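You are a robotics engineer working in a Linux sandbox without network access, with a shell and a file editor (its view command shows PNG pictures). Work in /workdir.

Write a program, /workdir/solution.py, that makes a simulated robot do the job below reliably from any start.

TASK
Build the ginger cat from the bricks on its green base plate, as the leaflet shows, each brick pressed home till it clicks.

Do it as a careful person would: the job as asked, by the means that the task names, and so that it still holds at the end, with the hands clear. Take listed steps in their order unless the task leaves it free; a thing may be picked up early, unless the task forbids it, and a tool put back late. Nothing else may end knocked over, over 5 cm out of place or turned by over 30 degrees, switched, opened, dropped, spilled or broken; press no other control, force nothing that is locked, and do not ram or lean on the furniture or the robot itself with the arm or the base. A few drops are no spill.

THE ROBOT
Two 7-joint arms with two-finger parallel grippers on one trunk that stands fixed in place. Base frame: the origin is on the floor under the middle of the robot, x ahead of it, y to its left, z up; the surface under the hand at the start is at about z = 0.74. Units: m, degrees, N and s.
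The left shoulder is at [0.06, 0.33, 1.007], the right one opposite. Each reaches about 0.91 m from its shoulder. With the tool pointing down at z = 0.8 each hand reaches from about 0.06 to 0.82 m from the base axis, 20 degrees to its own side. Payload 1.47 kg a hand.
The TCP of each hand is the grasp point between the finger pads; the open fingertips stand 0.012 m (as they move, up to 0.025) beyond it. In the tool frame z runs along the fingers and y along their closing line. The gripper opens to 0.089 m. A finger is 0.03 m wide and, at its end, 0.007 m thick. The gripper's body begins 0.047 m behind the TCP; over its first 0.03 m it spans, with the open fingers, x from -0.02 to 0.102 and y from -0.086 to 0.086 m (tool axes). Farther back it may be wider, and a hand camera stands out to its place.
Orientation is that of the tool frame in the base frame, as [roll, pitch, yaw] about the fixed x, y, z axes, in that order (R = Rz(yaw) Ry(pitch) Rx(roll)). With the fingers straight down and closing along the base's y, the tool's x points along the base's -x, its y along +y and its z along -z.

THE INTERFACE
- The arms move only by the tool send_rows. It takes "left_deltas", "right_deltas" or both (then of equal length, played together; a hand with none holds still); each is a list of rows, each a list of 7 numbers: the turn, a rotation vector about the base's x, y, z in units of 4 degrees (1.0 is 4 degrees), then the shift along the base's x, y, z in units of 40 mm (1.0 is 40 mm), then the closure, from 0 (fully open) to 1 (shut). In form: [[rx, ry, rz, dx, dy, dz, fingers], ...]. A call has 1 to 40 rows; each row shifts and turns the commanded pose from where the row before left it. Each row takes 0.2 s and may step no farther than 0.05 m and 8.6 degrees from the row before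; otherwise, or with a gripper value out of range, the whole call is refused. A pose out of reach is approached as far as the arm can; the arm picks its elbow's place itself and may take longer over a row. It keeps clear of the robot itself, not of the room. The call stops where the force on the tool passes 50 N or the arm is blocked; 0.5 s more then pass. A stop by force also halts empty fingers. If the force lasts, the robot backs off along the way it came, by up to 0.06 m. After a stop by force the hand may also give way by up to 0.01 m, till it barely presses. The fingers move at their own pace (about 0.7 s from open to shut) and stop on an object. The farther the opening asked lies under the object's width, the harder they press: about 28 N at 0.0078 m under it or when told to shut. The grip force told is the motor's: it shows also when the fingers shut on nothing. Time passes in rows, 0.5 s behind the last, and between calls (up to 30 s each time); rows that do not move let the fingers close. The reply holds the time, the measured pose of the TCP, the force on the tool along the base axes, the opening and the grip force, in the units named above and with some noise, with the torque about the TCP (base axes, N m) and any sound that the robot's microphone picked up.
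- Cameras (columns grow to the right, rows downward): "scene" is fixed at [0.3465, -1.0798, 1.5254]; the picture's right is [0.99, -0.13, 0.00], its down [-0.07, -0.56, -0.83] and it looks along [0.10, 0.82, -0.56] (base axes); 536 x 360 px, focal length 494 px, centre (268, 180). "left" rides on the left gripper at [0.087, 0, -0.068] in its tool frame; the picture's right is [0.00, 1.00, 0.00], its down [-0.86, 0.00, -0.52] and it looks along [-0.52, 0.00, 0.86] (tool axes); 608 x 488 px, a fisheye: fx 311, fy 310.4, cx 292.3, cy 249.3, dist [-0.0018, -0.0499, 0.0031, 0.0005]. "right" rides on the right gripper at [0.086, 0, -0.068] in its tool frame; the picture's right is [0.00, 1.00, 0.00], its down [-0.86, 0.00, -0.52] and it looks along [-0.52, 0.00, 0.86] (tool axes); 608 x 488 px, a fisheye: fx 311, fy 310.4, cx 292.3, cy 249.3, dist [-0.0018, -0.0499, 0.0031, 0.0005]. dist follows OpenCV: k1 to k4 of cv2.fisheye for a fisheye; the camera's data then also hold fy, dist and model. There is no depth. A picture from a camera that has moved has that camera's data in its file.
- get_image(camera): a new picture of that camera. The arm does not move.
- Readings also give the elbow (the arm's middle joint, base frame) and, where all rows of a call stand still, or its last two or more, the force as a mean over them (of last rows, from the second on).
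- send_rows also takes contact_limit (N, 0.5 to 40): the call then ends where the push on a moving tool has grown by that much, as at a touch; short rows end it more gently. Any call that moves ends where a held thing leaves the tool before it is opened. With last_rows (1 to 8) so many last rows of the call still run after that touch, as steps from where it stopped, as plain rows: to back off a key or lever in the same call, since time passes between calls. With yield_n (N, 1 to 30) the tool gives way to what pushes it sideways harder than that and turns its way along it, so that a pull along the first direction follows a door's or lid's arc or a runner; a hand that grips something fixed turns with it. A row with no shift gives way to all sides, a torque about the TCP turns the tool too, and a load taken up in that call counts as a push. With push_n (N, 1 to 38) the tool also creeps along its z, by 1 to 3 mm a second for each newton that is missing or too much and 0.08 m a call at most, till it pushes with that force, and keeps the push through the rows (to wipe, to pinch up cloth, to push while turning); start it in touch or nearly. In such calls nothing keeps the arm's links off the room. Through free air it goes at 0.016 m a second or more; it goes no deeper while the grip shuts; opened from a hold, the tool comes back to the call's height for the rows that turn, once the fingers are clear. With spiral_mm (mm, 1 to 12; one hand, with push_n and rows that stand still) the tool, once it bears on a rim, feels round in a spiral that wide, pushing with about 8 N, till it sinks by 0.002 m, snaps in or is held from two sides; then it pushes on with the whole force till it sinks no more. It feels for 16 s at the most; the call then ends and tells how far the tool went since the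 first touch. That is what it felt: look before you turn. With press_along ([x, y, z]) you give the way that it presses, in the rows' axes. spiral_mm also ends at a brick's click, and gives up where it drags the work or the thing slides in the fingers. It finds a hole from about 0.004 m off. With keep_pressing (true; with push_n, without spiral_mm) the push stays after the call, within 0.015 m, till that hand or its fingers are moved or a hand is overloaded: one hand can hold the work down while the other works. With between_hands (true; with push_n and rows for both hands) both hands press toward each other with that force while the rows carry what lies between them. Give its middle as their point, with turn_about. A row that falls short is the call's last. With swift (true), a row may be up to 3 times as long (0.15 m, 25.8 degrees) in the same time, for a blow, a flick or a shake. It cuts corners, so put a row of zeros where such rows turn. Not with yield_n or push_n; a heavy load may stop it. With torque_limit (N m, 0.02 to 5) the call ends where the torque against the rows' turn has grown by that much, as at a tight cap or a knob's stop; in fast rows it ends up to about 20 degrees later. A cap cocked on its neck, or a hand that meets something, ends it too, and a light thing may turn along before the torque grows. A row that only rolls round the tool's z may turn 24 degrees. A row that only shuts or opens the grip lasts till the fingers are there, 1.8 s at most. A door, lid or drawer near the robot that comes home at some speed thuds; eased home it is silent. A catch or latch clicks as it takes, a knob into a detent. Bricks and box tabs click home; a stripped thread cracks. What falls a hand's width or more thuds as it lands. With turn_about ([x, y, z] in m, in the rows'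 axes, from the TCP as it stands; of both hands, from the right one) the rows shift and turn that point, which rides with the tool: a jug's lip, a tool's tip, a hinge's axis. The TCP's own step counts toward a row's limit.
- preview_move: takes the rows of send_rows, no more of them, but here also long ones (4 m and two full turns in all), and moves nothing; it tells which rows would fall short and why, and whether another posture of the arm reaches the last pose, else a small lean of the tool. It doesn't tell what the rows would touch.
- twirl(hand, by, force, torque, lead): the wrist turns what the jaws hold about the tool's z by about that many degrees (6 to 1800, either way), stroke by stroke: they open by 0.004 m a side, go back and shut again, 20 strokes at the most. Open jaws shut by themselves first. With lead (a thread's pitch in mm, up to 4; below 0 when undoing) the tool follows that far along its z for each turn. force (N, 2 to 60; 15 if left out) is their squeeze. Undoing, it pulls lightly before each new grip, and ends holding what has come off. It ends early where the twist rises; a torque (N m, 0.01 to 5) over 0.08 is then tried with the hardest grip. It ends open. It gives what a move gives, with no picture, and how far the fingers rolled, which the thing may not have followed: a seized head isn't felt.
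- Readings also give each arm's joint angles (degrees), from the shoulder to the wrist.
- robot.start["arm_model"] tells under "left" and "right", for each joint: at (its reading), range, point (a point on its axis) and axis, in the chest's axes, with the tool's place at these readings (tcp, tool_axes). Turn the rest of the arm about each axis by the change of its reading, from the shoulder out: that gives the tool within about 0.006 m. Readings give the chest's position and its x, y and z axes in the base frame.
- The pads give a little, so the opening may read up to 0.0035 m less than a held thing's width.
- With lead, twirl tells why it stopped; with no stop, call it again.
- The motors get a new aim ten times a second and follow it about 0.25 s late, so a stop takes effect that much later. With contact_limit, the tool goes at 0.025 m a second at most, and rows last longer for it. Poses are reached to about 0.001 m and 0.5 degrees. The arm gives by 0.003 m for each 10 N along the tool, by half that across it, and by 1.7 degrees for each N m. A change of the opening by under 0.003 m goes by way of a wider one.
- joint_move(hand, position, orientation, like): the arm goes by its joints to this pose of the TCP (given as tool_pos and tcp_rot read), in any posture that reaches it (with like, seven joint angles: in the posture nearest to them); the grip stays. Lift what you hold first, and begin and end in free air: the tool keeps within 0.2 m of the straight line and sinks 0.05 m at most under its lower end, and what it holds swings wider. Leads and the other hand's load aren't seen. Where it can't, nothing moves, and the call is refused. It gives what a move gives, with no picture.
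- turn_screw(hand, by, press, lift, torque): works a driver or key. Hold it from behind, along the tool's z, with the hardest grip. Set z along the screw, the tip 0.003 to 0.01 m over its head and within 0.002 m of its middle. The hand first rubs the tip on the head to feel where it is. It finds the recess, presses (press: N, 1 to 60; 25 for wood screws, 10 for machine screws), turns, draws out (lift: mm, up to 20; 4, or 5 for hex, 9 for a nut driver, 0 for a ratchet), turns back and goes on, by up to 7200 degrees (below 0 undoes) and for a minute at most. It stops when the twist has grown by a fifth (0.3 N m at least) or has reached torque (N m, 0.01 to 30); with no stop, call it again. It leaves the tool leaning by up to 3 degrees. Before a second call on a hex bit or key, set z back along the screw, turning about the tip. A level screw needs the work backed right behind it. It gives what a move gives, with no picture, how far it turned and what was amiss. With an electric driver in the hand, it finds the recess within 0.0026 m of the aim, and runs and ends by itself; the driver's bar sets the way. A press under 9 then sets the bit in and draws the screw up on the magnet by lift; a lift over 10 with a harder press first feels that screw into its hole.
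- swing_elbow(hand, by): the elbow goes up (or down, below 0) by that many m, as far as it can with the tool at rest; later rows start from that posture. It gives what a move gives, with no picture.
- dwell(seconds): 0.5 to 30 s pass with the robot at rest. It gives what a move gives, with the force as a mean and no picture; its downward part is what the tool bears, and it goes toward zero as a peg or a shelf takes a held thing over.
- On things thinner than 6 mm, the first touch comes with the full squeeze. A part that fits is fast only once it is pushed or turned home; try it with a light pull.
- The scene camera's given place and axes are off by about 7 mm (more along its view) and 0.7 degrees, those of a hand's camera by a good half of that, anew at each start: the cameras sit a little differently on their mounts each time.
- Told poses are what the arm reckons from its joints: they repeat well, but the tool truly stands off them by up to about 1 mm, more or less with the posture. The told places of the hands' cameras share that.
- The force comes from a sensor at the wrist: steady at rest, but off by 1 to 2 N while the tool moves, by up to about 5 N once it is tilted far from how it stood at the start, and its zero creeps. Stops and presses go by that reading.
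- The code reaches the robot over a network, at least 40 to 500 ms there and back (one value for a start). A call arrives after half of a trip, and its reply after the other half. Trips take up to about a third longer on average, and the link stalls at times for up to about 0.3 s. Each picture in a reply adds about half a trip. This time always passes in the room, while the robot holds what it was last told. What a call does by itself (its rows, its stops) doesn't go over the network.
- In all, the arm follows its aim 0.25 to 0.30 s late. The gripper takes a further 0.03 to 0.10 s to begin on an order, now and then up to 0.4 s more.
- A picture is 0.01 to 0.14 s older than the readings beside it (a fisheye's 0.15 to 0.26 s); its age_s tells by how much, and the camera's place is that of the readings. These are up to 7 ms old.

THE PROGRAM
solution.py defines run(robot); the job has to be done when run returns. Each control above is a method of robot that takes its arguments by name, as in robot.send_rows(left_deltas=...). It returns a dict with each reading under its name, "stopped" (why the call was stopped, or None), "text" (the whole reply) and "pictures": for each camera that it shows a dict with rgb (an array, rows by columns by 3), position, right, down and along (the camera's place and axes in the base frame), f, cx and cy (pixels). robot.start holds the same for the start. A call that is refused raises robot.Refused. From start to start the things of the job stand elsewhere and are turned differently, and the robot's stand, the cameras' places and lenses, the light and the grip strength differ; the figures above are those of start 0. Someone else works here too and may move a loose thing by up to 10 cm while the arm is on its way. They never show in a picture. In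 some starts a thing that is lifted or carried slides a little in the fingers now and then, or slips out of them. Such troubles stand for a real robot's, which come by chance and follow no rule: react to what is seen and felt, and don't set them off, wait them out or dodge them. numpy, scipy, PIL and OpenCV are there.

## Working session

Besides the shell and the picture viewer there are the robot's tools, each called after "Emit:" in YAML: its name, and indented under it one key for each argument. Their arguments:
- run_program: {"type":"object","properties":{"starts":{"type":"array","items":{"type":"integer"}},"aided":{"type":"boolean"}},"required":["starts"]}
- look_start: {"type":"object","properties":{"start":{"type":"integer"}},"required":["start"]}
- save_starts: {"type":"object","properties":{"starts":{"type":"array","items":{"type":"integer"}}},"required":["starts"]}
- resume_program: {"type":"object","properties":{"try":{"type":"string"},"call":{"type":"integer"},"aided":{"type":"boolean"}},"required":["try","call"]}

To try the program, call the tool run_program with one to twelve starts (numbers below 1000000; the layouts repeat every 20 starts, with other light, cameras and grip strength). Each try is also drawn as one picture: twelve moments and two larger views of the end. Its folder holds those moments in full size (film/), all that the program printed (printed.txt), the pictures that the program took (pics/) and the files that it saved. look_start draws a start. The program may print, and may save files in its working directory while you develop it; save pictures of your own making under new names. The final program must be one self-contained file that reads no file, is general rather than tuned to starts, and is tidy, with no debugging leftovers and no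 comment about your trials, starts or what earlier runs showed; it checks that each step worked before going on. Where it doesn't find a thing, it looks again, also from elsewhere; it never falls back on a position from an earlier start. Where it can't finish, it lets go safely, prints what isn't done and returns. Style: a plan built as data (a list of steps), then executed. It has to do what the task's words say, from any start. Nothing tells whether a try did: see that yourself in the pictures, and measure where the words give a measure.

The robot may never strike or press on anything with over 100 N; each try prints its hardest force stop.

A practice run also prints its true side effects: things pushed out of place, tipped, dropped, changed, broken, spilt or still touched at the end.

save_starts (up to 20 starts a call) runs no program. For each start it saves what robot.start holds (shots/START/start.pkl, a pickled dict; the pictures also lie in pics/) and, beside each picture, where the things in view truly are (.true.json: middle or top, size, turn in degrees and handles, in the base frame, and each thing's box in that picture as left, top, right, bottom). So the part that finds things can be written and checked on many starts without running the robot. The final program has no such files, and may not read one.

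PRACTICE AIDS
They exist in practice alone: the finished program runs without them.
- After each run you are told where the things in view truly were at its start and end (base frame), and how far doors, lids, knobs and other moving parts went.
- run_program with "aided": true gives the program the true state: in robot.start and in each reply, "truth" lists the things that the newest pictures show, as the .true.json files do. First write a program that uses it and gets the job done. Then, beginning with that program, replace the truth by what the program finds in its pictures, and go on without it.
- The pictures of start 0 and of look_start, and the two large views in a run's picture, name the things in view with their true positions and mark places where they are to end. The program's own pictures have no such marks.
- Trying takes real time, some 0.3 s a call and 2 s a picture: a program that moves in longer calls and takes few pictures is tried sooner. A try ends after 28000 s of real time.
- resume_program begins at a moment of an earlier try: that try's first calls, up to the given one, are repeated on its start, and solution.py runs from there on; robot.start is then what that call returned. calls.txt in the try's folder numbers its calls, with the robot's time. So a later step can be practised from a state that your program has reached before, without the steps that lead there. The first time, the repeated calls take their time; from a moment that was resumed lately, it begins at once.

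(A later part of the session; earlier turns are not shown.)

```bash
cd /workdir; cat dev/p4_job.py
```

```text
# ---------------------------------------------------------------------------------------------------- what is known

def name_of(step):
    return f"{step.colour} {step.shape} of panel {step.panel}"


def kind_of(step):
    return step.colour, step.shape


def seat_of(step):
    """The pose of a step's brick in the plate's frame."""
    return upright(step.along * PITCH, 0, FLAT + step.height, step.turn)


def parts_of(steps):
    return [(PLATE, ALONE)] + [(SHAPES[step.shape], seat_of(step)) for step in steps]


class Table:
    """What the pictures have shown: the plate (its x toward the cat's head), the leaflet and the loose bricks.

    ground: spots where bricks have lain, so that there is table; clues: spots where one went missing; astray: the
    step whose brick is lost and may lie anyhow; examined: spots where it seemed to be.
    """

    def __init__(self):
        self.plate = self.leaflet = self.astray = None
        self.built, self.bricks, self.ground, self.clues, self.examined = [], [], [], [], []

    @property
    def top(self):
        """The height of the highest stud."""
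        return TABLE + STUD_HEIGHT + max([BRICK] + [m[2, 3] + shape.height for shape, m in parts_of(self.built)])

    def model(self, steps):
        return [] if self.plate is None else [(shape, self.plate @ m) for shape, m in parts_of(steps)]

    @property
    def backdrop(self):
        return [] if self.leaflet is None else [(LEAFLET, self.leaflet)]

    def obstacles(self, steps, without=None):
        """Points on everything that stands on the table once these steps are built."""
        things = self.model(steps) + [(brick.body, brick.place) for brick in self.bricks if brick is not without]
        points = [apply(m, shape.edges[::2, 0]) for shape, m in things] + [np.zeros((0, 3))]
        return np.concatenate(points + [apply(m, leaflet.points) for leaflet, m in self.backdrop])

    def steps_for(self, kind):
        return [step for step in PLAN[len(self.built):] if kind_of(step) == kind]

    def lacks(self, steps):
        return Counter(map(kind_of, steps)) - Counter(brick.kind for brick in self.bricks if brick.sure)

    def doubts(self):
        """The bricks whose colour is unclear, or of whose kind there are more than the plan has left."""
        spare = Counter(brick.kind for brick in self.bricks) - Counter(map(kind_of, PLAN[len(self.built):]))
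        return [brick for brick in self.bricks if spare[brick.kind] or not brick.sure]

    def stock(self, step):
        return [brick for brick in self.bricks if brick.kind == kind_of(step) and brick.sure]

    def note_plate(self, view, others=(), rough=False):
        """The pose of the plate in this view, or None: it is sought where it was, then wherever there is green."""
        parts = parts_of(self.built)
        fits = [] if self.plate is None else [fit_model(view, parts, self.plate, others, rough)]
        if rough or not fits or fits[0][1] < 0.4:
            guess = guess_plate(view)
            if guess is not None:
                guesses = turned(guess, (0, 180))
                if self.plate is not None:
                    guesses.sort(key=lambda g: -g[:3, 0] @ self.plate[:3, 0])
                fits.append(fit_model(view, parts, guesses[0], others, rough))
        place, quality = max(fits, key=lambda fit: fit[1], default=(None, 0))
        trace("plate", [f[1] for f in fits], None if place is None else (place[:3, 3] * 1000, yaw_of(place), turn_of(upright(0, 0, 0, -yaw_of(place)) @ place)[:2]))  # DEV
        if quality < CONVINCING or (quality < 0.36 and norm((view.eye - place[:3, 3])[:2]) > 0.17):
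            return None
        self.plate = upright(*place[:2, 3], TABLE, yaw_of(place))
        return place

    def note_bricks(self, view, others=()):
        """Bring the loose bricks up to date with what this view shows; returns those that it shows."""
        solids = self.model(self.built) + list(others)

        def in_sight(brick):
            return not any(shape.hides(m, view.eye, brick.corners).mean() > 0.2 for shape, m in solids[1:])

        def plain(brick):
            sight = view.eye - brick.middle
            return view.shows(brick.corners).all() and norm(sight[:2]) < 0.8 * sight[2] and in_sight(brick)

        seen = list(filter(in_sight, find_bricks(view, solids + self.backdrop)))
        for old in list(self.bricks):
            rivals = [new for new in seen if new.overlaps(old)]
            if not rivals and not plain(old):
                continue
            for new in rivals:
                if new.shape == old.shape and norm(new.middle - old.middle) < 0.008:
                    new.votes = old.votes = {colour: new.votes[colour] + 0.7 * old.votes[colour] for colour in COLOURS}
            if rivals and all(new.distance > 0.22 and new.score < old.score for new in rivals):
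                seen = [new for new in seen if new not in rivals]
            else:
                if not rivals or rivals[0].kind != old.kind: trace("dropped from the map", old.kind, old.middle, [r.kind for r in rivals])  # DEV
                self.bricks.remove(old)
        self.bricks += seen
        self.ground += [brick.middle[:2] for brick in seen if brick.agreement > 0.4]
        return seen

    @property
    def known(self):
        """(shape, pose) of the loose bricks that are beyond doubt."""
        doubts = self.doubts()
        return [(brick.body, brick.place) for brick in self.bricks if brick not in doubts]

    def glimpses(self, view):
        """Whatever in a view may be the brick that has gone astray, the likeliest first."""
        model, known = self.model(self.built), self.known
        spots = stray_spots(view, model, known + self.backdrop)
        fits = list(fit_strays([view], self.astray.shape, spots, model + known))
        fits += [brick for brick in find_bricks(view, model + known + self.backdrop)
                 if brick.colours[0] == self.astray.colour and not any(body.encloses(m, brick.middle) for body, m in known)]
        fits = [a for a in fits if a is best_of(b for b in fits if a.overlaps(b))]
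        trace("strays 1", [(b.middle, round(np.degrees(np.arccos(np.clip(b.place[2, 2], -1, 1)))), b.agreement, round(b.score)) for b in fits], "of", len(spots))  # DEV
        return sorted(fits, key=lambda brick: -brick.score)

    def note_stray(self, views, glimpse):
        """The brick of a glimpse, if close views show that it is there and does not stand on the table."""
        self.note_plate(views[-1])
        levels = TABLE, TABLE + FLAT + STUD_HEIGHT, max(TABLE + BRICK + STUD_HEIGHT, glimpse.points[:, 2].min())
        spots, before = [(*glimpse.middle[:2], z) for z in levels], list(self.bricks)
        stray = best_of(fit_strays(views, self.astray.shape, spots, self.model(self.built) + self.known))
        trace("strays 3", stray and (stray.middle, round(np.degrees(np.arccos(np.clip(stray.place[2, 2], -1, 1)))), stray.agreement, round(stray.score)))  # DEV
        seen = [brick for view in views for brick in self.note_bricks(view)]
        self.bricks = [brick for brick in self.bricks if brick.agreement > CLEAR or any(map(brick.overlaps, before))]
        if stray is None or stray.stands or stray.score < sum(brick.score for brick in seen if brick.overlaps(stray)):
            return None
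        self.bricks = [brick for brick in self.bricks if not brick.overlaps(stray)]
        self.clues.append(stray.middle)
        stray.votes = {colour: 10 * (colour == self.astray.colour) for colour in COLOURS}
        return stray

    def free_spots(self):
        """Spots between the places where bricks were seen, well off the cat, each with the room round it."""
        spots = grid(*(np.arange(low, high, 0.02) for low, high in WORK_AREA.T))
        hull = cv2.convexHull(np.array(self.ground + [self.plate[:2, 3]], np.float32))
        spots = spots[[cv2.pointPolygonTest(hull, tuple(map(float, spot)), True) > 0.02 for spot in spots]]
        points, cat = self.obstacles([])[::3, :2], apply(self.plate, grid(spread(0.064, 0.01), [0], [0]))[:, :2]
        room = [min(norm(points - spot, axis=1).min(), norm(cat - spot, axis=1).min() - 0.06) for spot in spots]
        return [(spot, free) for spot, free in zip(spots, room) if free > 0.028]


# ---------------------------------------------------------------------------------------------------- the job

# A way to fetch a brick: grip is the tool's pose in the brick's frame, pick its pose on the table, and goal its pose
# at the seat, or None if the brick first goes to a better place.
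Way = namedtuple("Way", "cost arm brick grip pick goal")
LOOK, CLOSE, RELAY, ATTEMPTS = 0.055, 0.0095, 4, 10
THUMB_SPOTS = {"2x6": [-2 * PITCH, 2 * PITCH], "slope": [0.6 * PITCH]}
SIDESTEPS = (0.04, -0.04, 0.04, -0.04)
SURVEY = [(0.47, -0.03, 90), (0.47, 0.17, 90), (0.47, 0.37, 90)]
FURTHER = [(0.45, 0.53, 90), (0.28, 0.45, 100), (0.28, 0.2, 100), (0.28, 0.0, 100), (0.6, 0.05, 30), (0.63, 0.3, 50)]


def ranked(ways):
    return sorted((way for way in ways if way.cost < np.inf), key=lambda way: way.cost)


def grips_for(step):
    """(cost, grip) for a step's brick: across the cat's width, the fingers clear of its neighbour and its seat."""
    body = SHAPES[step.shape]
    for heading in (0, 180):
        for pitch in (0, 8, -8, 16, -16):
            dip = 0.015 * np.sin(np.radians(abs(pitch)))
            height = dip + (0.0065 if step.height == 0 else 0.2 * body.height)
            along = -np.cos(np.radians(step.turn)) * step.beside * (0.018 + dip - body.half[0])
            if height < body.height - 0.002:
                yield (pitch / 8) ** 2, pose((along, 0, height), (0, pitch, 0)) @ hand_pose((0, 0, finger_reach(0.032)), heading)


def rolled(grip, roll):
    """The grip with the hand leaning sideways, to reach farther or past something."""
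    lean = pose((0, 0, 0.02), (roll, 0, 0)) @ pose((0, 0, -0.02))
    return raised(grip @ lean, 0.016 * np.sin(np.radians(abs(roll))))


def picks_of(brick, grip):
    return [place @ grip for place in turned(brick.place, range(0, 360, brick.body.symmetry))]


def stray_grips(brick):
    """(cost, tool) for the grips from above on a brick that lies anyhow."""
    body, points = brick.body, brick.points
    low, high = points[:, 2].min(), points[:, 2].max()
    inner = grid(*(np.arange(start + 0.001, end, 0.002) for start, end in zip(body.corners.min(0), body.corners.max(0))))
    inner = apply(brick.place, inner[(inner @ body.planes[:, :3].T < body.planes[:, 3]).all(1)])
    middle, reach = apply(brick.place, body.middle + STUD_HEIGHT / 2 * EZ), finger_reach(0.032)
    for closing in [*brick.place[:3, :3].T, *-brick.place[:3, :3].T]:
        width = np.ptp(points @ closing)
        if abs(closing[2]) > 0.72 or width > 0.035:
            continue
        square = hand_pose(middle, bearing(closing) - 90) @ pose(turn=-np.degrees(np.arcsin(closing[2])) * EX)
        for along, pitch, depth in product(spread(0.018, 0.006), (0, 12, -12, 25, -25, 45, 60), (0.026, 0.016, 0.01)):
            tool = square @ pose((along, 0, middle[2] + depth - high), (0, pitch, 0)) @ pose(-reach * EZ)
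            tool = raised(tool, max(low + 0.001 - underside(tool), 0))
            x, _, z = apply(inv(tool), inner).T
            area = np.sum((abs(x) < 0.015) & (z < reach)) * 0.002 ** 3 / width
            if area > 30e-6 and z.min() > -0.035:
                yield 200e-6 / area + (pitch / 40) ** 2, tool


@cache
def landings(shape):
    """(cost, pose) for setting a brick down so that it comes to rest over the origin.

    The nearer to upright it ends and the less it topples, the better.
    """
    body, angles, options = SHAPES[shape], range(-180, 180, 5), []
    for axis in (EX, EY):
        height = {angle: apply(grounded(body, angle * axis), body.edges[:, 0].mean(0))[2] for angle in angles}
        for angle in angles:
            ends = {wrap(angle - 10), wrap(angle + 10)}
            for _ in angles:
                ends = {min(wrap(end - 5), end, wrap(end + 5), key=height.get) for end in ends}
            if len(ends) == 1:
                end = ends.pop()
                lying, resting = grounded(body, angle * axis), grounded(body, end * axis)
                pivot = body.corners[apply(lying, body.corners)[:, 2].argmin()]
                shift = (apply(resting, pivot) - apply(lying, pivot)) * (1, 1, 0)
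                options.append((abs(end) / 6 + abs(wrap(angle - end)) / 10, pose(shift) @ lying))
    return options


def best_landing(shape, held):
    """(cost, pose) of the best landing that keeps the hand off the table, with the brick so in the fingers."""
    grip, options = inv(held), [(np.inf, ALONE)]
    for cost, lying in landings(shape):
        tool = lying @ grip
        if tool[2, 2] < -0.33:
            fall = max(0.0005 - underside(tool), 0)
            if fall < 0.012:
                options.append((cost + fall / 0.003 + 2 * (1 + tool[2, 2]), raised(lying, fall)))
    return min(options, key=lambda option: option[0])


def cost_of(arm, tool, obstacles):
    strain = arm.strain(tool)
    if strain == np.inf:
        return strain
    room = clearance(tool, obstacles)
    return strain + (max(0.012 - room, 0) / 0.005) ** 2 if room > 0.0015 else np.inf


class Job:
    """Carries out the plan. tried: the grips that were chosen since the last one that held."""

    def __init__(self, robot):
        self.robot, self.table, self.ears, self.tried = robot, Table(), Ears(), []
        self.arms = [Arm(robot, self.ears, side) for side in ("right", "left")]

    # ------------------------------------------------ moving

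    def route(self, arm, start, goal):
        """Up, across at the lowest height that keeps the hand clear, and down to the goal."""
        obstacles, top = self.table.obstacles(self.table.built)[::2], self.table.top
        lowest = max(start[2, 3], goal[2, 3], top + 0.044)

        def clear(tool):
            hangs = arm.brick and apply(tool @ arm.held, arm.brick.body.corners)[:, 2].min() < top + 0.008
            return clearance(tool, obstacles) > 0.01 and not hangs

        for z in np.arange(lowest, max(lowest, 1.06) + 0.01, 0.02):
            up, over = (arm.drawn_in(raised(end, z - end[2, 3])) for end in (start, goal))
            if all(map(clear, arm.path(up, over, 0.02, 10))):
                break
        return [up, over, goal]

    def park(self, arm):
        try:
            if not arm.resting:
                arm.move(*self.route(arm, arm.tool, arm.rest), leeway=0.15)
        except Mishap:
            arm.move(arm.drawn_in(raised(arm.tool, (arm.rest - arm.tool)[2, 3])), leeway=0.06)
        arm.unwind()

    def make_way(self, arm):
        for other in self.arms:
            if other is not arm:
                self.park(other)

    def travel(self, arm, goal):
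        self.make_way(arm)
        arm.move(*self.route(arm, arm.aim, goal), rest=2)
        arm.raise_elbow()
        arm.trim(0.12)

    def look_from(self, arm, place, heading):
< truncated lines 297-533 >
...)
                if len(options) == 32:
                    break
        return [place for _, place in sorted(options, key=lambda option: option[0])]

    def put_down(self, arm):
        """Set the held brick on a free place, or else back where it was."""
        table, brick, former = self.table, copy(arm.brick), arm.brick.place
        for place in self.places_for(arm) + [former]:
            brick.place, tool = place, place @ inv(arm.held)
            if not arm.reaches(self.route(arm, arm.tool, tool)):
                continue
            self.travel(arm, arm.drawn_in(raised(tool, LOOK)))
            if not table.astray:
                view = arm.look()
                self.note_held(arm, view)
                table.note_bricks(view, self.in_hand(arm))
            if place is not former and brick.gap(table.obstacles(table.built)).min() < 0.006:
                continue
            trace("put down", arm.side, brick.kind, place[:2, 3], "FORMER" * (place is former), "tilt", np.degrees(np.arccos(min(place[2, 2], 1))), "tool z", tool[:3, 2], arm.read("joint angles").round())  # DEV
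            tool = place @ inv(arm.held)
            arm.move(raised(tool, 0.03), stride=0.02)
            arm.feel(raised(tool, -min(0.002, underside(tool) - TABLE)), 4)
            if table.astray:
                table.clues.append(brick.middle)
            else:
                table.bricks.append(brick)
            self.let_go(arm)
            return
        raise Mishap("there is no free place for the brick")

    def let_go(self, arm):
        arm.brick = None
        arm.grip(AJAR)
        arm.move(arm.drawn_in(arm.tool @ pose(-0.038 * EZ)), stride=0.012, rest=2)

    def make_room(self):
        """Move the bricks away that no hand could get at beside the finished cat."""
        for step in PLAN[len(self.table.built) + 1:]:
            for brick in self.table.stock(step):
                if brick in self.table.bricks and norm(brick.middle - self.table.plate[:3, 3]) < 0.2:
                    now, later = self.ways(brick, step, self.table.built), self.ways(brick, step, PLAN)
                    if now and (not later or later[0].cost > now[0].cost + RELAY):
                        way = self.choose([way for way in now if way.goal is None])
                        self.pick(way)
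                        self.put_down(way.arm)

    def fetch(self, step):
        """Get the step's brick into a hand that can build it in; returns that arm."""
        table = self.table
        for _ in range(3):
            self.find_bricks([step])
            for brick in table.stock(step):
                if sum(norm(brick.middle[:2] - pick[:2, 3]) < 0.025 for pick in self.tried) >= 3:
                    table.bricks.remove(brick)
                    table.clues.append(brick.middle)
                    self.tried = []
            bricks = table.stock(step)
            if not bricks:
                table.astray = step
                raise Mishap("no such brick stands squarely on the table")
            ways = [way for brick in bricks for way in self.ways(brick, step, table.built)]
            if not ways:
                table.bricks.remove(bricks[0])
                self.put_down(self.pick_stray(bricks[0]))
                continue
            way = self.choose(ways)
            self.pick(way)
            if way.goal is not None:
                return way.arm
            self.put_down(way.arm)
        raise Mishap("the brick could not be brought to the plate")

    # ------------------------------------------------ building

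    @staticmethod
    def note_held(arm, view, lifted=True):
        """Measure how the brick sits in the fingers; whether it sits square."""
        arm.held, square = fit_held(view, arm.brick.shape, arm.held, lifted)
        return square

    def measure_seat(self, arm, step, view):
        """The pose of the step's seat, or None; the held brick is measured in the same picture."""
        if not self.note_held(arm, view):
            raise Mishap("the brick sits askew in the fingers")
        plate = self.table.note_plate(view, self.in_hand(arm))
        return None if plate is None else level(plate @ seat_of(step))

    def over(self, arm, step, seat, height, gap=0.002):
        """The tool's pose that holds the brick at a height over its seat, a gap away from its neighbour."""
        return pose(height * EZ - step.beside * gap * self.table.plate[:3, 0]) @ seat @ inv(arm.held)

    def line_up(self, arm, step):
        """Bring the held brick close over its seat; returns the seat's pose."""
        def stays(seat, before):
            return seat is not None and norm((seat - before)[:3, 3]) < 0.006 and norm(turn_of(seat @ inv(before))) < 5

        for _ in range(5):
            expected = self.table.plate @ seat_of(step)
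            high = self.table.top + 0.012 - expected[2, 3]
            self.travel(arm, self.over(arm, step, expected, high))
            first = self.measure_seat(arm, step, arm.look())
            if first is None:
                self.find_plate([arm])
            if not stays(first, expected):
                continue
            arm.move(self.over(arm, step, first, high - 0.004), stride=0.005, rest=0)
            if not arm.feel(self.over(arm, step, first, CLOSE), 5):
                seat = self.measure_seat(arm, step, arm.look())
                if stays(seat, first):
                    return seat
        raise Mishap("the brick could not be lined up with its seat")

    def bear_down(self, arm, most, wanted):
        """From just above a touch, press ever harder till so many bricks are home or one comes loose, then ease off.

        Returns the point on which the load bore.
        """
        unloaded, untwisted = arm.read("contact_force"), arm.read("moment")
        arm.send([raised(arm.aim, -0.003)], 0.0012, 2)
        state(arm, unloaded, untwisted, "touch")  # DEV
        home, loads = self.ears.home, [0, 4, *np.linspace(7, most, 4), most]
        for before, load in zip(loads, loads[1:]):
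            arm.bear(load, before, unloaded)
            state(arm, unloaded, untwisted, load)  # DEV
            if not home <= self.ears.home < wanted:
                break
        force, moment = arm.read("contact_force") - unloaded, arm.read("moment") - untwisted
        contact = arm.tool[:3, 3] + (np.cross(EZ, moment) - 0.028 * force) / max(force[2], 5)
        arm.bear(1, load, unloaded)
        state(arm, unloaded, untwisted, "eased")  # DEV
        return contact

    def press(self, arm, step, seat):
        """Lower the held brick onto its studs, along its neighbour's side if it has one, and press."""
        goal = self.over(arm, step, seat, 0.0083, -0.0002)
        goal = pose(-DRIFT * direction(bearing(arm.wrist(goal)))) @ goal
        arm.move(goal, stride=0.002, rest=2)
        arm.dev = seat, arm.held; state(arm, 0, 0, "hover")  # DEV
        for tolerance in (0.00053, 0.0006, 0.0007):
            arm.edge_down(goal, tolerance)
            state(arm, 0, 0, "edge")  # DEV
        if norm((arm.tool - goal)[:2, 3]) > 0.0025 or norm(turn_of(inv(goal) @ arm.tool)) > 1.5:
            raise Mishap("the arm does not reach the seat")
        return self.bear_down(arm, step.force, len(self.table.built) + 1)

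    def sticks(self, arm, view, lift):
        """Whether the plate has come up with the held brick."""
        lying, lifted = (fit_model(view, parts_of(self.table.built), raised(self.table.plate, z), self.in_hand(arm))
                         for z in (0, lift))
        trace("sticks?", lying[1], lying[0][2, 3] * 1000, lifted[1], lifted[0][2, 3] * 1000, arm.read("contact_force"))  # DEV
        return lifted[1] > max(lying[1] - 0.02, CONVINCING) and lifted[0][2, 3] > TABLE + 0.002

    def rests_at(self, arm, step):
        """How far a picture shows the held brick to be from its seat, or None."""
        view = arm.look()
        self.note_held(arm, view)
        plate = self.table.note_plate(view, self.in_hand(arm))
        if plate is not None: d = inv(plate @ seat_of(step)) @ view.tool @ arm.held; trace("seated?", d[:3, 3] * 1000, turn_of(d), "-")  # DEV
        return None if plate is None else (view.tool @ arm.held - plate @ seat_of(step))[:3, 3]

    def set_on(self, arm, step):
        """Get the held brick onto its studs.

        A brick that misses rests on top of the studs, which tells how far from the camera it truly is. It rests there
        with the wall that is too far in, so the next aim is toward that wall.
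        """
        seat, aside, home = self.line_up(arm, step), 0, self.ears.home
        for _ in range(5):
            contact = self.press(arm, step, seat @ pose(aside * EX))
            if self.ears.home > len(self.table.built):
                return
            off = self.rests_at(arm, step)
            if off is not None and norm(off) < 0.0022:
                return
            if off is not None and norm(off[:2]) < 0.004:
                sight = arm.mount[:3, 3] - apply(arm.held, arm.brick.body.middle)
                arm.held = pose(0.7 * np.clip(0.004 - off[2], -0.0015, 0.0015) * sight / abs(sight[2])) @ arm.held
            wall = (apply(inv(arm.tool @ arm.held), contact)[0] - step.hold * PITCH) / max(arm.brick.body.half)
            aside += 0.0005 * np.clip(2 * wall, -1, 1)
            trace("push", "miss", wall, "aside", aside * 1000)  # DEV
            rested = arm.aim
            arm.move(raised(rested, 0.007), stride=0.002, rest=2)
            view = arm.look()
            if self.sticks(arm, view, 0.0055):
                arm.send([rested], 0.002, 1)
                return
            if self.ears.home < home:
                raise Mishap("a joint of the model came loose")
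            before, seat = seat, self.measure_seat(arm, step, view)
            if seat is None or norm((seat - before)[:3, 3]) > 0.004:
                seat = self.line_up(arm, step)
        raise Mishap("the brick did not go onto its studs")

    def thumb(self, step, along):
        """Press on top of a built brick with the tips of the shut fingers, if they can get there."""
        table, seat = self.table, self.table.plate @ seat_of(step)
        spot = apply(seat, (along, 0, SHAPES[step.shape].height + STUD_HEIGHT))
        obstacles = table.obstacles(table.built)
        tools = [hand_pose(spot + (finger_reach(0) + 0.004) * EZ, yaw_of(seat) + heading) for heading in (0, 180)]
        cost, arm, tool = min(((cost_of(arm, tool, obstacles) + norm(tool - arm.tool), arm, tool)
                               for arm, tool in product(self.arms, tools)), key=lambda option: option[0])
        if cost == np.inf or obstacles[norm(obstacles[:, :2] - spot[:2], axis=1) < 0.021, 2].max() > spot[2] + 0.001:
            return
        self.travel(arm, raised(tool, 0.015))
        if table.note_plate(arm.look()) is None or norm((table.plate @ seat_of(step) - seat)[:3, 3]) > 0.003:
            raise Mishap("the plate is not where it was seen")
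        arm.grip(SHUT)
        arm.move(tool, stride=0.003, rest=2)
        arm.dev = seat, inv(raised(tool, -.004)) @ seat; trace("thumb", name_of(step))  # DEV
        self.bear_down(arm, min(step.force + 3, 24), len(table.built))
        arm.move(raised(tool, 0.015), stride=0.005)
        arm.grip(AJAR)

    def firm_up(self):
        """Press on the tops of the model, the newest first, till every built brick has clicked home."""
        for step in reversed(self.table.built):
            for along in THUMB_SPOTS.get(step.shape, [0]):
                if self.ears.home < len(self.table.built):
                    self.thumb(step, along)

    def add(self, step):
        """Fetch the step's brick and press it home."""
        arm = self.fetch(step)
        self.ears.home = min(self.ears.home, len(self.table.built))
        self.set_on(arm, step)
        self.table.built.append(step)
        self.let_go(arm)
        self.table.note_plate(arm.look())

    def free_hands(self):
        for arm in self.arms:
            if arm.brick and arm.read("opening") < 0.004:
                self.table.clues.append(arm.tool[:3, 3])
                self.table.astray, arm.brick = self.table.steps_for(arm.brick.kind)[0], None
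            if arm.wound_up:
                self.park(arm)
            if arm.brick:
                self.put_down(arm)
            arm.closure = min(arm.closure, AJAR)

    def retrieve(self):
        """Get the brick that has gone astray to stand on the table; each grip turns it by a quarter at most."""
        for _ in range(5):
            brick = self.find_stray()
            if brick is None:
                self.table.astray, self.table.examined = None, []
                return
            self.put_down(self.pick_stray(brick))
            self.free_hands()
        raise Mishap("a fallen brick could not be set upright")

    def recover(self):
        """After a mishap: empty the hands, retrieve a fallen brick and press home what has come loose."""
        self.free_hands()
        if self.table.astray:
            self.retrieve()
        self.firm_up()

    def build(self):
        self.survey()
        for step in PLAN:
            for attempt in range(1, ATTEMPTS + 1):
                try:
                    trace("==", name_of(step))  # DEV
                    if any(arm.brick for arm in self.arms) or self.table.astray: attempt = max(attempt, 2)  # DEV
                    if attempt > 1:
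                        self.recover()
                    if step not in self.table.built:
                        if step.height == 2 * BRICK:
                            self.make_room()
                        self.add(step)
                        self.firm_up()
                    if self.ears.home != len(self.table.built): print(f"{name_of(step)}: ledger {self.ears.home} of {len(self.table.built)}")  # DEV
                    break
                except Mishap as mishap:
                    print(f"{name_of(step)}: {mishap}")
                    trace("MISHAP", mishap)  # DEV
                    if attempt == ATTEMPTS:
                        raise

    def finish(self):
        """Let go of whatever is held, draw both hands back and tell what is not done."""
        with suppress(Mishap, self.robot.Refused):
            self.free_hands()
        for arm in self.arms:
            with suppress(Mishap, self.robot.Refused):
                self.park(arm)
        missing, loose = PLAN[len(self.table.built):], len(self.table.built) - self.ears.home
        if missing:
            print("Not built:", ", ".join(map(name_of, missing)))
        if loose > 0:
            print(f"Not heard to click home: {loose} of the built bricks")
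        if not missing and loose <= 0:
            print("The cat is built, and every brick has clicked home.")


def run(robot):
    job = Job(robot)
    try:
        job.build()
    except (Mishap, Hopeless, robot.Refused) as trouble:
        print("Stopped:", trouble)
    finally:
        job.finish()
```

```bash
cd /workdir; sed -n 295,535p dev/p4_job.py
```

```text
    def look_from(self, arm, place, heading):
        """A view from near this pose: within reach, and raised if the hand would touch something there."""
        tool = arm.drawn_in(hand_pose((*place[:2], max(place[2], self.table.top + 0.07)), heading))
        obstacles = self.table.obstacles(self.table.built)
        while clearance(tool, obstacles) < 0.025:
            tool = arm.drawn_in(raised(tool, 0.02))
        self.travel(arm, tool)
        return arm.look()

    def look_at(self, arm, spot, twist, aside=0.0):
        heading = bearing(spot[:2] - arm.shoulder[:2]) + arm.sign * twist
        return self.look_from(arm, apply(upright(*spot[:2], TABLE, heading), (0.03, aside, 0.15)), heading)

    def close_views(self, spots, twists=(90, 220)):
        for spot in spots:
            arm = min(self.arms, key=lambda arm: norm(spot[:2] - arm.shoulder[:2]))
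            for twist in twists:
                yield arm, self.look_at(arm, spot, twist)

    def views(self, spots, arms):
        for arm in arms:
            for x, y, heading in spots:
                yield arm, self.look_from(arm, (x, arm.sign * y, 0.94), arm.sign * heading)

    # ------------------------------------------------ looking

    def survey(self):
        """Find the leaflet and the plate, calibrate both cameras and map the bricks."""
        table = self.table
        for arm in self.arms:
            arm.move(arm.rest)
            arm.unwind()
        views = list(self.views(SURVEY, self.arms))
        table.leaflet = find_leaflet([view for _, view in views if abs(view.tool[1, 3]) < 0.25])
        for _, view in views:
            table.note_plate(view, rough=True)
        if table.plate is None:
            self.find_plate(self.arms, rough=True)
        for arm in reversed(self.arms):
            self.calibrate(arm)
        table.plate = min(turned(table.plate, (0, 180)),
                          key=lambda plate: min(norm(apply(plate, 0.05 * EX) - arm.shoulder) for arm in self.arms))
        for arm, view in views:
            view.camera = view.tool @ arm.mount
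            table.note_bricks(view)
        for arm in self.arms:
            if not self.near_plate(arm):
                self.calibrate_on_brick(arm)
        trace("survey", len(table.bricks), "lacks", dict(table.lacks(PLAN)))  # DEV
        self.find_bricks(PLAN)

    def near_plate(self, arm):
        return norm((self.table.plate[:3, 3] - arm.shoulder)[:2]) < REACH + 0.03

    def calibrate(self, arm):
        """Measure how the camera sits on the hand, from views of the plate that must agree with each other."""
        table, sightings = self.table, []
        for tolerance in (0.4, 0.55, 0.7, 1.0):
            near = self.near_plate(arm)
            for twist, aside in zip((40, 100, 170, 240) if near else (15, 40, 65, 90), SIDESTEPS):
                view = self.look_at(arm, table.plate[:3, 3], twist, aside)
                place = table.note_plate(view, rough=True)
                if place is not None:
                    sightings.append((view, place))
            if len(sightings) < 2:
                self.find_plate([arm], rough=True)
            while len(sightings) >= (4 if near else 3):
                mount, plate, misfits = fit_mount(arm.mount, PLATE, *zip(*sightings))
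                trace("mount", arm.side, len(sightings), mount[:3, 3] * 1000, turn_of(mount), misfits)  # DEV
                if max(misfits) < tolerance:
                    arm.mount, table.plate = mount, plate
                    return
                del sightings[np.argmax(misfits) if max(misfits) < 3 else 0]
        raise Mishap(f"the {arm.side} camera could not be calibrated")

    def calibrate_on_brick(self, arm):
        """Improve the calibration of a camera that sees the plate only from afar, by views all round a brick."""
        for brick in sorted(self.table.bricks, key=lambda b: abs(norm(b.middle[:2] - arm.shoulder[:2]) - 0.42) - b.agreement / 3)[:3]:
            views = [self.look_at(arm, brick.middle, twist, aside) for twist, aside in zip((40, 110, 180, 250), SIDESTEPS)]
            fits = [fit_brick(view, brick.shape, brick.place, 0.014, 360, 0.0014) for view in views]
            mount, _, misfits = fit_mount(arm.mount, brick.body, views, [fit.place for fit in fits])
            trace("mount on brick", arm.side, brick.kind, (mount - arm.mount)[:3, 3] * 1000, turn_of(inv(arm.mount) @ mount), misfits, [f.agreement for f in fits])  # DEV
            if max(misfits) < 0.7 and min(fit.agreement for fit in fits) > CONVINCING:
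                arm.mount = mount
                return

    def find_plate(self, arms, rough=False):
        for arm, view in self.views(SURVEY + FURTHER, arms):
            if self.table.note_plate(view, self.in_hand(arm), rough) is not None:
                return
        raise Mishap("the base plate was not found")

    def find_bricks(self, steps):
        """Look from further places till the bricks of these steps are known."""
        spots = self.table.clues[:-3:-1] + [brick.middle for brick in self.table.doubts()]
        views = chain(self.close_views(spots), self.views(FURTHER, self.arms), self.views(SURVEY, self.arms))
        while self.table.lacks(steps):
            _, view = next(views, (None, None))
            if view is None:
                return
            self.table.note_plate(view)
            self.table.note_bricks(view)

    def find_stray(self):
        """The brick that has gone astray, or None once it is seen to stand on the table."""
        table, steps = self.table, self.table.steps_for(kind_of(self.table.astray))
        for twists in ((90, 220), (30, 155, 280)):
            clue = [table.plate[:3, 3], *table.clues][-1]
            flanks = apply(table.plate, [0.07 * EY, -0.07 * EY, 0.1 * EX, -0.1 * EX])
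            spots = [clue, *sorted(flanks, key=lambda flank: norm(flank - clue))]
            near = sum(norm((spot - clue)[:2]) < 0.1 for spot in spots)
            for _, view in chain(self.close_views(spots[:near], twists), self.views(SURVEY, self.arms),
                                 self.close_views(spots[near:], twists), self.views(FURTHER, self.arms)):
                table.note_plate(view)
                for glimpse in table.glimpses(view):
                    if sum(norm(glimpse.middle - spot) < 0.02 for spot in table.examined) < 4:
                        table.examined.append(glimpse.middle)
                        views = [close for _, close in self.close_views([glimpse.middle], (50, 160, 270))]
                        stray = table.note_stray(views, glimpse)
                        if stray or not table.lacks(steps):
                            return stray
                        table.examined += [glimpse.middle] * 3
            table.examined = []
            if not table.lacks(steps):
                return None
        raise Hopeless(f"the {name_of(table.astray)} is nowhere to be seen")

    @staticmethod
    def in_hand(arm):
        return [(arm.brick.body, arm.tool @ arm.held)] if arm.brick else []

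    # ------------------------------------------------ fetching

    def ways(self, brick, step, built, rolls=(0, 7, -7, 13, -13)):
        """The ways to fetch this brick for a step while those steps are built, best first."""
        obstacles = self.table.obstacles(built, brick)
        obstacles = obstacles[norm(obstacles[:, :2] - brick.middle[:2], axis=1) < 0.2]
        leaflet = np.zeros((0, 3)) if self.table.leaflet is None else apply(self.table.leaflet, LEAFLET.points)
        seat, ways = self.table.plate @ seat_of(step), []
        options = [(arm, grip, cost, cost_of(arm, seat @ grip, leaflet)) for arm in self.arms for cost, grip in grips_for(step)]
        easiest = min(grip_cost + seat_cost for _, _, grip_cost, seat_cost in options)
        for (arm, square, grip_cost, seat_cost), roll in product(options, rolls):
            grip = rolled(square, roll)
            for pick in picks_of(brick, grip):
                cost = grip_cost + (roll / 5) ** 2 + cost_of(arm, pick, obstacles)
                ways.append(Way(cost + easiest + RELAY, arm, brick, grip, pick, None))
                if roll == 0:
                    ways.append(Way(cost + seat_cost, arm, brick, grip, pick, seat @ grip))
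        return ranked(ways)

    def choose(self, ways):
        """The best of the ways that the arm can follow to its end, rather not one that has just failed."""
        def failures(pick):
            return sum(norm((pick - other)[:3, 3]) < 0.015 and norm(pick - other) < 0.4 for other in self.tried)

        for way in ranked(way._replace(cost=way.cost + 3 * failures(way.pick)) for way in ways)[:20]:
            arm = way.arm
            onward = [] if way.goal is None else self.route(arm, way.pick, way.goal)
            for afresh in [True] if arm.wound_up or arm.resting else [False, True]:
                self.make_way(None if afresh else arm)
                if arm.reaches(self.route(arm, arm.tool, way.pick) + onward):
                    trace("way", way.cost, arm.side, way.brick.kind, way.brick.middle, "twist", arm.twist(way.pick), None if way.goal is None else arm.twist(way.goal), "lean", np.degrees(np.arcsin(way.grip[:2, 2])))  # DEV
                    self.tried.append(way.pick)
                    return way
        raise Mishap("no hand can get at the brick")

    def pick(self, way):
        """Look at the brick from close by, grip it and lift it."""
        arm, table = way.arm, self.table
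        arm.closure = AJAR
        self.travel(arm, arm.drawn_in(raised(way.pick, LOOK)))
        seen = table.note_bricks(arm.look())
        if way.brick in table.bricks:
            table.bricks.remove(way.brick)
        brick = next((b for b in seen if b.kind == way.brick.kind and norm(b.middle - way.brick.middle) < 0.008), None)
        if brick is None or not brick.sure:
            table.clues.append(way.brick.middle)
            raise Mishap("the brick is not where it was seen")
        tool = min(picks_of(brick, way.grip), key=lambda pick: norm(turn_of(pick @ inv(way.pick))))
        trace("close-up", (brick.middle - way.brick.middle) * 1000, turn_of(tool @ inv(way.pick))[2], brick.agreement, "room", clearance(tool, table.obstacles(table.built, brick)), np.array(list(brick.votes.values())))  # DEV
        if norm(turn_of(tool @ inv(way.pick))) > 10 or clearance(tool, table.obstacles(table.built, brick)) < 0.001:
            raise Mishap("the brick cannot be gripped as planned")
        arm.move(raised(tool, 0.03), stride=0.02)
        if arm.feel(tool, 6):
            raise Mishap("the fingers met something beside the brick")
        arm.grip(SHUT)
        trace("gripped", arm.read("opening"), arm.read("gripper_force"), arm.read("contact_force"), (inv(tool) @ arm.tool)[:3, 3] * 1000, turn_of(inv(tool) @ arm.tool))  # DEV
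        off = inv(arm.tool) @ tool
        meant = pose(off[:3, 3] * (1, 0, 1), turn_of(off) * EY) @ inv(way.grip)
        arm.brick, arm.held = brick, meant
        if (abs(arm.read("opening") - 2 * brick.body.half[1]) > 0.003 or not self.note_held(arm, arm.look(), lifted=False)
                or norm((arm.held - meant)[:3, 3]) > 0.004):
            self.let_go(arm)
            raise Mishap("the fingers did not close on the brick's sides")
        table.bricks.remove(brick)
        brick.place, self.tried = tool @ inv(way.grip), []
        arm.move(arm.drawn_in(raised(tool, 0.03)), stride=0.015)

    def pick_stray(self, brick):
        """Lift a brick that lies anyhow, with the grip that lets it be set down nearest to upright; returns the arm."""
        obstacles, ways = self.table.obstacles(self.table.built), []
        for cost, tool in stray_grips(brick):
            if clearance(raised(tool @ pose(-0.05 * EZ), 0.02), obstacles) > 0.004:
                cost += best_landing(brick.shape, inv(tool) @ brick.place)[0]
                ways += [Way(cost + cost_of(arm, tool, obstacles), arm, brick, inv(brick.place) @ tool, tool, None)
                         for arm in self.arms]
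        _, arm, _, grip, tool, _ = self.choose(ways)
        arm.closure = AJAR
        back = arm.drawn_in(tool @ pose(-0.05 * EZ))
        self.travel(arm, back)
        if arm.feel(tool, 6) and norm((arm.tool - tool)[:3, 3]) > 0.003:
            raise Mishap("the fingers met something beside the fallen brick")
        arm.grip(SHUT)
        trace("gripped stray", arm.read("opening"), np.ptp(brick.points @ tool[:3, 1]), "tool z", tool[:3, 2], "landing", best_landing(brick.shape, inv(grip))[0])  # DEV
        if abs(arm.read("opening") - np.ptp(brick.points @ tool[:3, 1])) > 0.006:
            self.let_go(arm)
            raise Mishap("the fingers did not close on the fallen brick")
        arm.brick, arm.held, self.tried = brick, inv(grip), []
        arm.move(back, stride=0.01)
        return arm

    def places_for(self, arm):
        """Free places for the held brick, upright if the grip allows; first those from which it is easy to fetch."""
        table, brick = self.table, copy(arm.brick)
        step, obstacles, options = table.steps_for(brick.kind)[0], table.obstacles(table.built), []
        lying = best_landing(brick.shape, arm.held)[1] if table.astray else ALONE

        def promise(entry):
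            spot, room = entry
            far = max(norm(spot - each.shoulder[:2]) for each in self.arms)
            return min(room - norm(brick.body.half), 0.035) - 0.3 * max(far - 0.6, 0)

        for (spot, _), yaw in product(sorted(table.free_spots(), key=promise)[::-3], range(0, 360, 45)):
            brick.place = upright(*spot, TABLE, yaw)
            cost = cost_of(arm, brick.place @ lying @ inv(arm.held), obstacles)
            if cost < np.inf and brick.gap(obstacles).min() > 0.008:
                onward = min([way.cost for way in self.ways(brick, step, PLAN, [0])] + [100])
                options.append((cost + onward, brick.place @ lying))
                if len(options) == 32:
                    break
```

```bash
cd /workdir; cat dev/p3_arm.py; cat dev/build.py
```

```text
# ---------------------------------------------------------------------------------------------------- the arms

DOWN = pose(turn=(0, 180, 0))
WRIST, REACH = 0.247, 0.708
DRIFT = 0.00025  # how far the hand strays outward in the last millimetres of a descent
OPEN, AJAR, SHUT = 0.0, 0.48, 1.0
PLAIN_POSTURE = [-29, -35, 0, 140, 0, 75, -120]

# Boxes in the tool's frame round one half of the hand with its fingers ajar: finger, its root, linkage, body, camera,
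# wrist.
HAND = np.array([((-0.015, 0, -0.25), (0.015, 0.0305, 0.0245)), ((-0.016, 0, -0.25), (0.016, 0.038, 0.005)),
                 ((-0.02, 0, -0.25), (0.02, 0.066, -0.015)), ((-0.04, 0, -0.25), (0.04, 0.06, -0.047)),
                 ((0, 0, -0.25), (0.115, 0.025, -0.047)), ((-0.07, 0, -0.33), (0.07, 0.07, -0.16))])


class Mishap(Exception):
    """Something went wrong that a fresh look and another try may mend."""


class Hopeless(Exception):
    """The job cannot be finished."""


def hand_pose(place, heading):
    """The tool pointing down, its camera looking along the heading."""
    return upright(*place, heading) @ DOWN


def clearance(tool, points):
    """Least distance from the hand to the points."""
    points = apply(inv(tool), points[norm(points[:, :2] - tool[:2, 3], axis=1) < 0.2 + 0.2 * norm(tool[:2, 2])])
    points[:, 1] = abs(points[:, 1])
    outside = np.maximum(np.maximum(HAND[:, :1] - points, points - HAND[:, 1:]), 0)
    return norm(outside, axis=2).min(initial=0.1)


def underside(tool):
    """The height of the hand's lowest point, less a margin for all but the fingers."""
    reach = HAND * tool[2, :3]
    reach[..., 1] = -abs(reach[..., 1])
    finger, *others = tool[2, 3] + reach.min(1).sum(1)
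    return min(finger, min(others) - 0.004)


class Ears:
    """Counts the bricks that are home: a brick clicks as it goes home and pops as it comes loose."""

    def __init__(self):
        self.home = 0

    def listen(self, reply):
        for line in reply["text"].splitlines():
            if line.startswith("heard"):
                self.home += line.count("click") - line.count("pop")
        return reply


class Arm:
    """One arm with its readings and its camera.

    aim: the pose that it was last told; brick: what it holds; held, mount: that brick's pose and the camera's, in the
    tool's frame.
    """

    def __init__(self, robot, ears, side):
        self.robot, self.ears, self.side, self.reply = robot, ears, side, robot.start
        self.sign = 1 if side == "left" else -1
        self.shoulder = np.add(robot.start["chest position"], robot.start["arm_model"][side]["point"][0])
        self.rest = hand_pose((0.35, 0.47 * self.sign, 1.0), 90 * self.sign)
        camera = robot.start["pictures"][side]
        axes = Rotation.from_matrix(np.array([camera[axis] for axis in ("right", "down", "along")]).T)
        self.mount = inv(self.tool) @ pose(camera["position"], axes.as_rotvec(degrees=True))
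        self.closure, self.aim = OPEN, self.tool
        self.brick = self.held = None

    def read(self, name):
        return np.array(self.reply[f"{self.side}_{name}"])

    @property
    def tool(self):
        turn = Rotation.from_euler("xyz", self.read("tcp_rot"), degrees=True)
        return pose(self.read("tool_pos"), turn.as_rotvec(degrees=True))

    def look(self):
        picture = self.robot.get_image(camera=self.side)["pictures"][self.side]
        keep(self, picture)  # DEV
        return View(picture, self.tool, float(self.read("opening")), self.mount)

    def wrist(self, tool):
        """From the shoulder to the wrist."""
        return tool[:3, 3] - WRIST * tool[:3, 2] - self.shoulder

    def twist(self, tool):
        """The hand's turn against the arm. The last joint's range runs from about 0 to 340."""
        return 165 + wrap(self.sign * (bearing(tool[:3, 1]) - 90 - bearing(self.wrist(tool))) - 165)

    def strain(self, tool):
        """A cost that grows toward the limits of reach and twist and is infinite beyond them.

        A hand that leans far does best sideways, well off the trunk.
        """
        wrist = self.wrist(tool)
        stretch, spare = norm(wrist), 168 - abs(self.twist(tool) - 172)
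        if stretch > REACH or spare < 0:
            return np.inf
        cramped = max(norm(tool[:2, 2]) - 0.3, 0) * (0.32 - wrist[0])
        lengthwise = abs(tool[:3, 2] @ direction(bearing(wrist)) - 0.1) - 0.3
        excess = np.array([(stretch - 0.65) / 0.03, (35 - spare) / 18, cramped / 0.025, lengthwise / 0.15])
        return 2 * stretch + np.sum(np.maximum(excess, 0) ** 2)

    def drawn_in(self, tool):
        """The pose, shifted level toward the shoulder if it is out of reach."""
        wrist = self.wrist(tool)
        excess = norm(wrist[:2]) - np.sqrt(REACH ** 2 - wrist[2] ** 2)
        return pose(-max(excess, 0) * unit(wrist * (1, 1, 0))) @ tool

    def path(self, a, b, stride=0.04, swing=8):
        """Poses from a to b on a straight line, turning the way that the wrist allows."""
        yaw = wrap(bearing(self.wrist(b)) - bearing(self.wrist(a))) + self.sign * (self.twist(b) - self.twist(a))
        lean = turn_of(upright(0, 0, 0, -yaw) @ b @ inv(a))
        shift = (b - a)[:3, 3]
        count = int(max(norm(shift) / stride, (abs(yaw) + norm(lean)) / swing)) + 1
        return [upright(*(a[:3, 3] + t * shift), t * yaw) @ pose(turn=t * lean) @ pose(turn=turn_of(a))
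                for t in np.arange(1, count + 1) / count]

    def rows(self, goals, stride, swing):
        poses = [self.aim]
        for goal in goals:
            poses += self.path(poses[-1], goal, stride, swing)
        return [[*map(float, turn_of(b @ inv(a)) / 4), *map(float, (b - a)[:3, 3] / 0.04), self.closure]
                for a, b in zip(poses, poses[1:])]

    def send(self, goals, stride, rest, **options):
        """Go through the goals, then stand still for some rows; whether the arm got through without a stop."""
        rows = self.rows(goals, stride, 8) + [[0, 0, 0, 0, 0, 0, self.closure]] * rest
        for first in range(0, len(rows), 40):
            options[f"{self.side}_deltas"] = rows[first:first + 40]
            self.reply = self.ears.listen(self.robot.send_rows(**options))
            heard(self)  # DEV
            slipped = self.brick and self.read("opening") < 0.004
            if slipped or self.reply["stopped"]:
                self.aim = self.tool
                if slipped:
                    raise Mishap("the brick slipped out of the fingers")
                return False
        self.aim = [self.aim, *goals][-1]
        return True

    @property
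    def resting(self):
        return norm((self.tool - self.rest)[:3, 3]) < 0.02

    @property
    def wound_up(self):
        """Whether the arm has wandered far from its plain posture."""
        return abs(self.read("joint angles")[[2, 4]]).max() > 50

    def raise_elbow(self):
        """Bring the elbow back above the arm if it has sunk aside."""
        angles = abs(self.read("joint angles"))
        if angles[4] > 20 and angles[2] < 85:
            trace("elbow", self.side, self.read("joint angles").round(), self.read("tool_pos"))  # DEV
            with suppress(self.robot.Refused):
                self.reply = self.ears.listen(self.robot.swing_elbow(hand=self.side, by=0.2))
                heard(self); trace("   ->", self.read("joint angles").round(), (self.tool - self.aim)[:3, 3] * 1000, self.reply["clock"])  # DEV
                self.send([], 0, 2)

    def unwind(self):
        """At the place of rest, take the plain posture again."""
        if abs(self.read("joint angles")[[2, 4]]).max() > 20 or not self.resting:
            angles = Rotation.from_matrix(self.rest[:3, :3]).as_euler("xyz", degrees=True)
            trace("unwind", self.side, self.read("joint angles").round())  # DEV
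            with suppress(self.robot.Refused):
                self.reply = self.ears.listen(self.robot.joint_move(
                    hand=self.side, position=self.rest[:3, 3].tolist(), orientation=angles.tolist(), like=PLAIN_POSTURE))
                self.aim = self.tool
                heard(self); trace("   ->", self.read("joint angles").round())  # DEV

    def trim(self, share):
        """Keep the aim true to the readings: by this share of a small gap, and by all that a gap is larger."""
        gap = np.r_[(self.tool - self.aim)[:3, 3], turn_of(self.tool @ inv(self.aim))]
        usual = np.repeat([0.0008, 0.4], 3)
        if (abs(gap) > usual).any(): trace("   gap", gap[:3] * 1000, gap[3:])  # DEV
        gap -= (1 - share) * np.clip(gap, -usual, usual)
        self.aim = pose(self.aim[:3, 3] + gap[:3], gap[3:]) @ pose(turn=turn_of(self.aim))

    def reaches(self, goals):
        try:
            reply = self.robot.preview_move(**{f"{self.side}_deltas": self.rows(goals, 0.3, 45)})
        except self.robot.Refused:
            return False
        if "every row is in reach" not in reply["text"]: trace("preview", [l for l in reply["text"].splitlines() if "short" in l][:1])  # DEV
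        return "every row is in reach" in reply["text"]

    def move(self, *goals, stride=0.04, rest=1, leeway=0.01):
        """Move through free air; it is a mishap to end farther than the leeway from the last goal."""
        for _ in range(2):
            if not self.send(goals, stride, rest):
                raise Mishap(f"the {self.side} arm was stopped: {self.reply['stopped']}")
            self.trim(0)
            goals = goals[-1:]
            if norm((self.tool - goals[0])[:3, 3]) < 0.002:
                return
        if norm((self.tool - goals[0])[:3, 3]) > leeway:
            raise Mishap(f"the {self.side} arm fell short")

    def edge_down(self, goal, tolerance):
        """Go down by a millimetre, and sideways by as many whole ones as the tool is read to be off the goal."""
        error = (goal - self.tool)[:2, 3]
        self.send([pose((*np.round(error * (abs(error) > tolerance), 3), -0.001)) @ self.aim], 0.002, 2)

    def feel(self, goal, force):
        """Go slowly toward the goal; whether the hand touched something on the way."""
        return not self.send([goal], 0.003, 2, contact_limit=force)

    def bear(self, load, before, unloaded):
        """Change the load with which the hand bears straight down on something, from the one asked before.

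        The arm is a spring: a load from below also drives the hand outward and tilts it. The aim makes up for that.
        """
        wrist = self.wrist(self.aim)
        square, axes = wrist[:2] @ wrist[:2], upright(0, 0, 0, bearing(wrist))[:3, :3]
        excess = (self.read("contact_force") - unloaded - load * EZ) @ axes
        shift = axes @ (excess * (0.26, 1.6 * square, 0.3 + 1.2 * square) - 0.26 * (load - before) * EX) / 1000
        lean = 0.047 * (load - before) * axes[:, 1]
        self.send([pose(self.aim[:3, 3] + shift, lean) @ pose(turn=turn_of(self.aim))], 0.002, 2)

    def grip(self, closure):
        self.closure = closure
        self.send([], 0, 2)
"""build.py [final] | build.py resume RUN CALL | build.py extra.py"""
import sys,glob,pickle
src="\n\n".join(open(f).read().rstrip("\n")+"\n" for f in sorted(glob.glob('/workdir/dev/p[0-9]_*.py')))
args=sys.argv[1:]
if 'final' in args: src="".join(l for l in src.splitlines(True) if not l.rstrip().endswith('# DEV'))
else:
    src+=open('/workdir/dev/devtail.py').read()
    if args[:1]==['resume']:
        S=pickle.load(open(f'/workdir/runs/{args[1]}/states.pkl','rb'))
        src+=f'''
def _survey(self):
    s = pickle.loads({S[int(args[2])]!r})
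    def brick(d):
        if d is None: return None
        b = Brick.__new__(Brick); vars(b).update(d, body=SHAPES[d["shape"]]); return b
    vars(self.table).update(s["table"], built=PLAN[:s["table"]["built"]], bricks=[brick(d) for d in s["table"]["bricks"]])
    self.table.astray = self.table.astray and Step(*self.table.astray)
    for a, d in zip(self.arms, s["arms"]): vars(a).update(d, brick=brick(d["brick"]))
    self.ears.home = s["home"]
    NCALL[0] = {int(args[2])}
Job.survey = _survey
_arm_init = Arm.__init__
def _ai(self, robot, ears, side):
    robot.start["pictures"].setdefault(side, dict(position=EZ, right=EX, down=EY, along=EZ))
    robot.start.setdefault("arm_model", dict(left=dict(point=[[0.06, 0.33, 0]]), right=dict(point=[[0.06, -0.33, 0]])))
    _arm_init(self, robot, ears, side)
Arm.__init__ = _ai
'''
        args=args[3:]
    for f in args: src+=open(f).read()
compile(src,'solution.py','exec');open('/workdir/solution.py','w').write(src);print(len(src.splitlines()),'lines')
```

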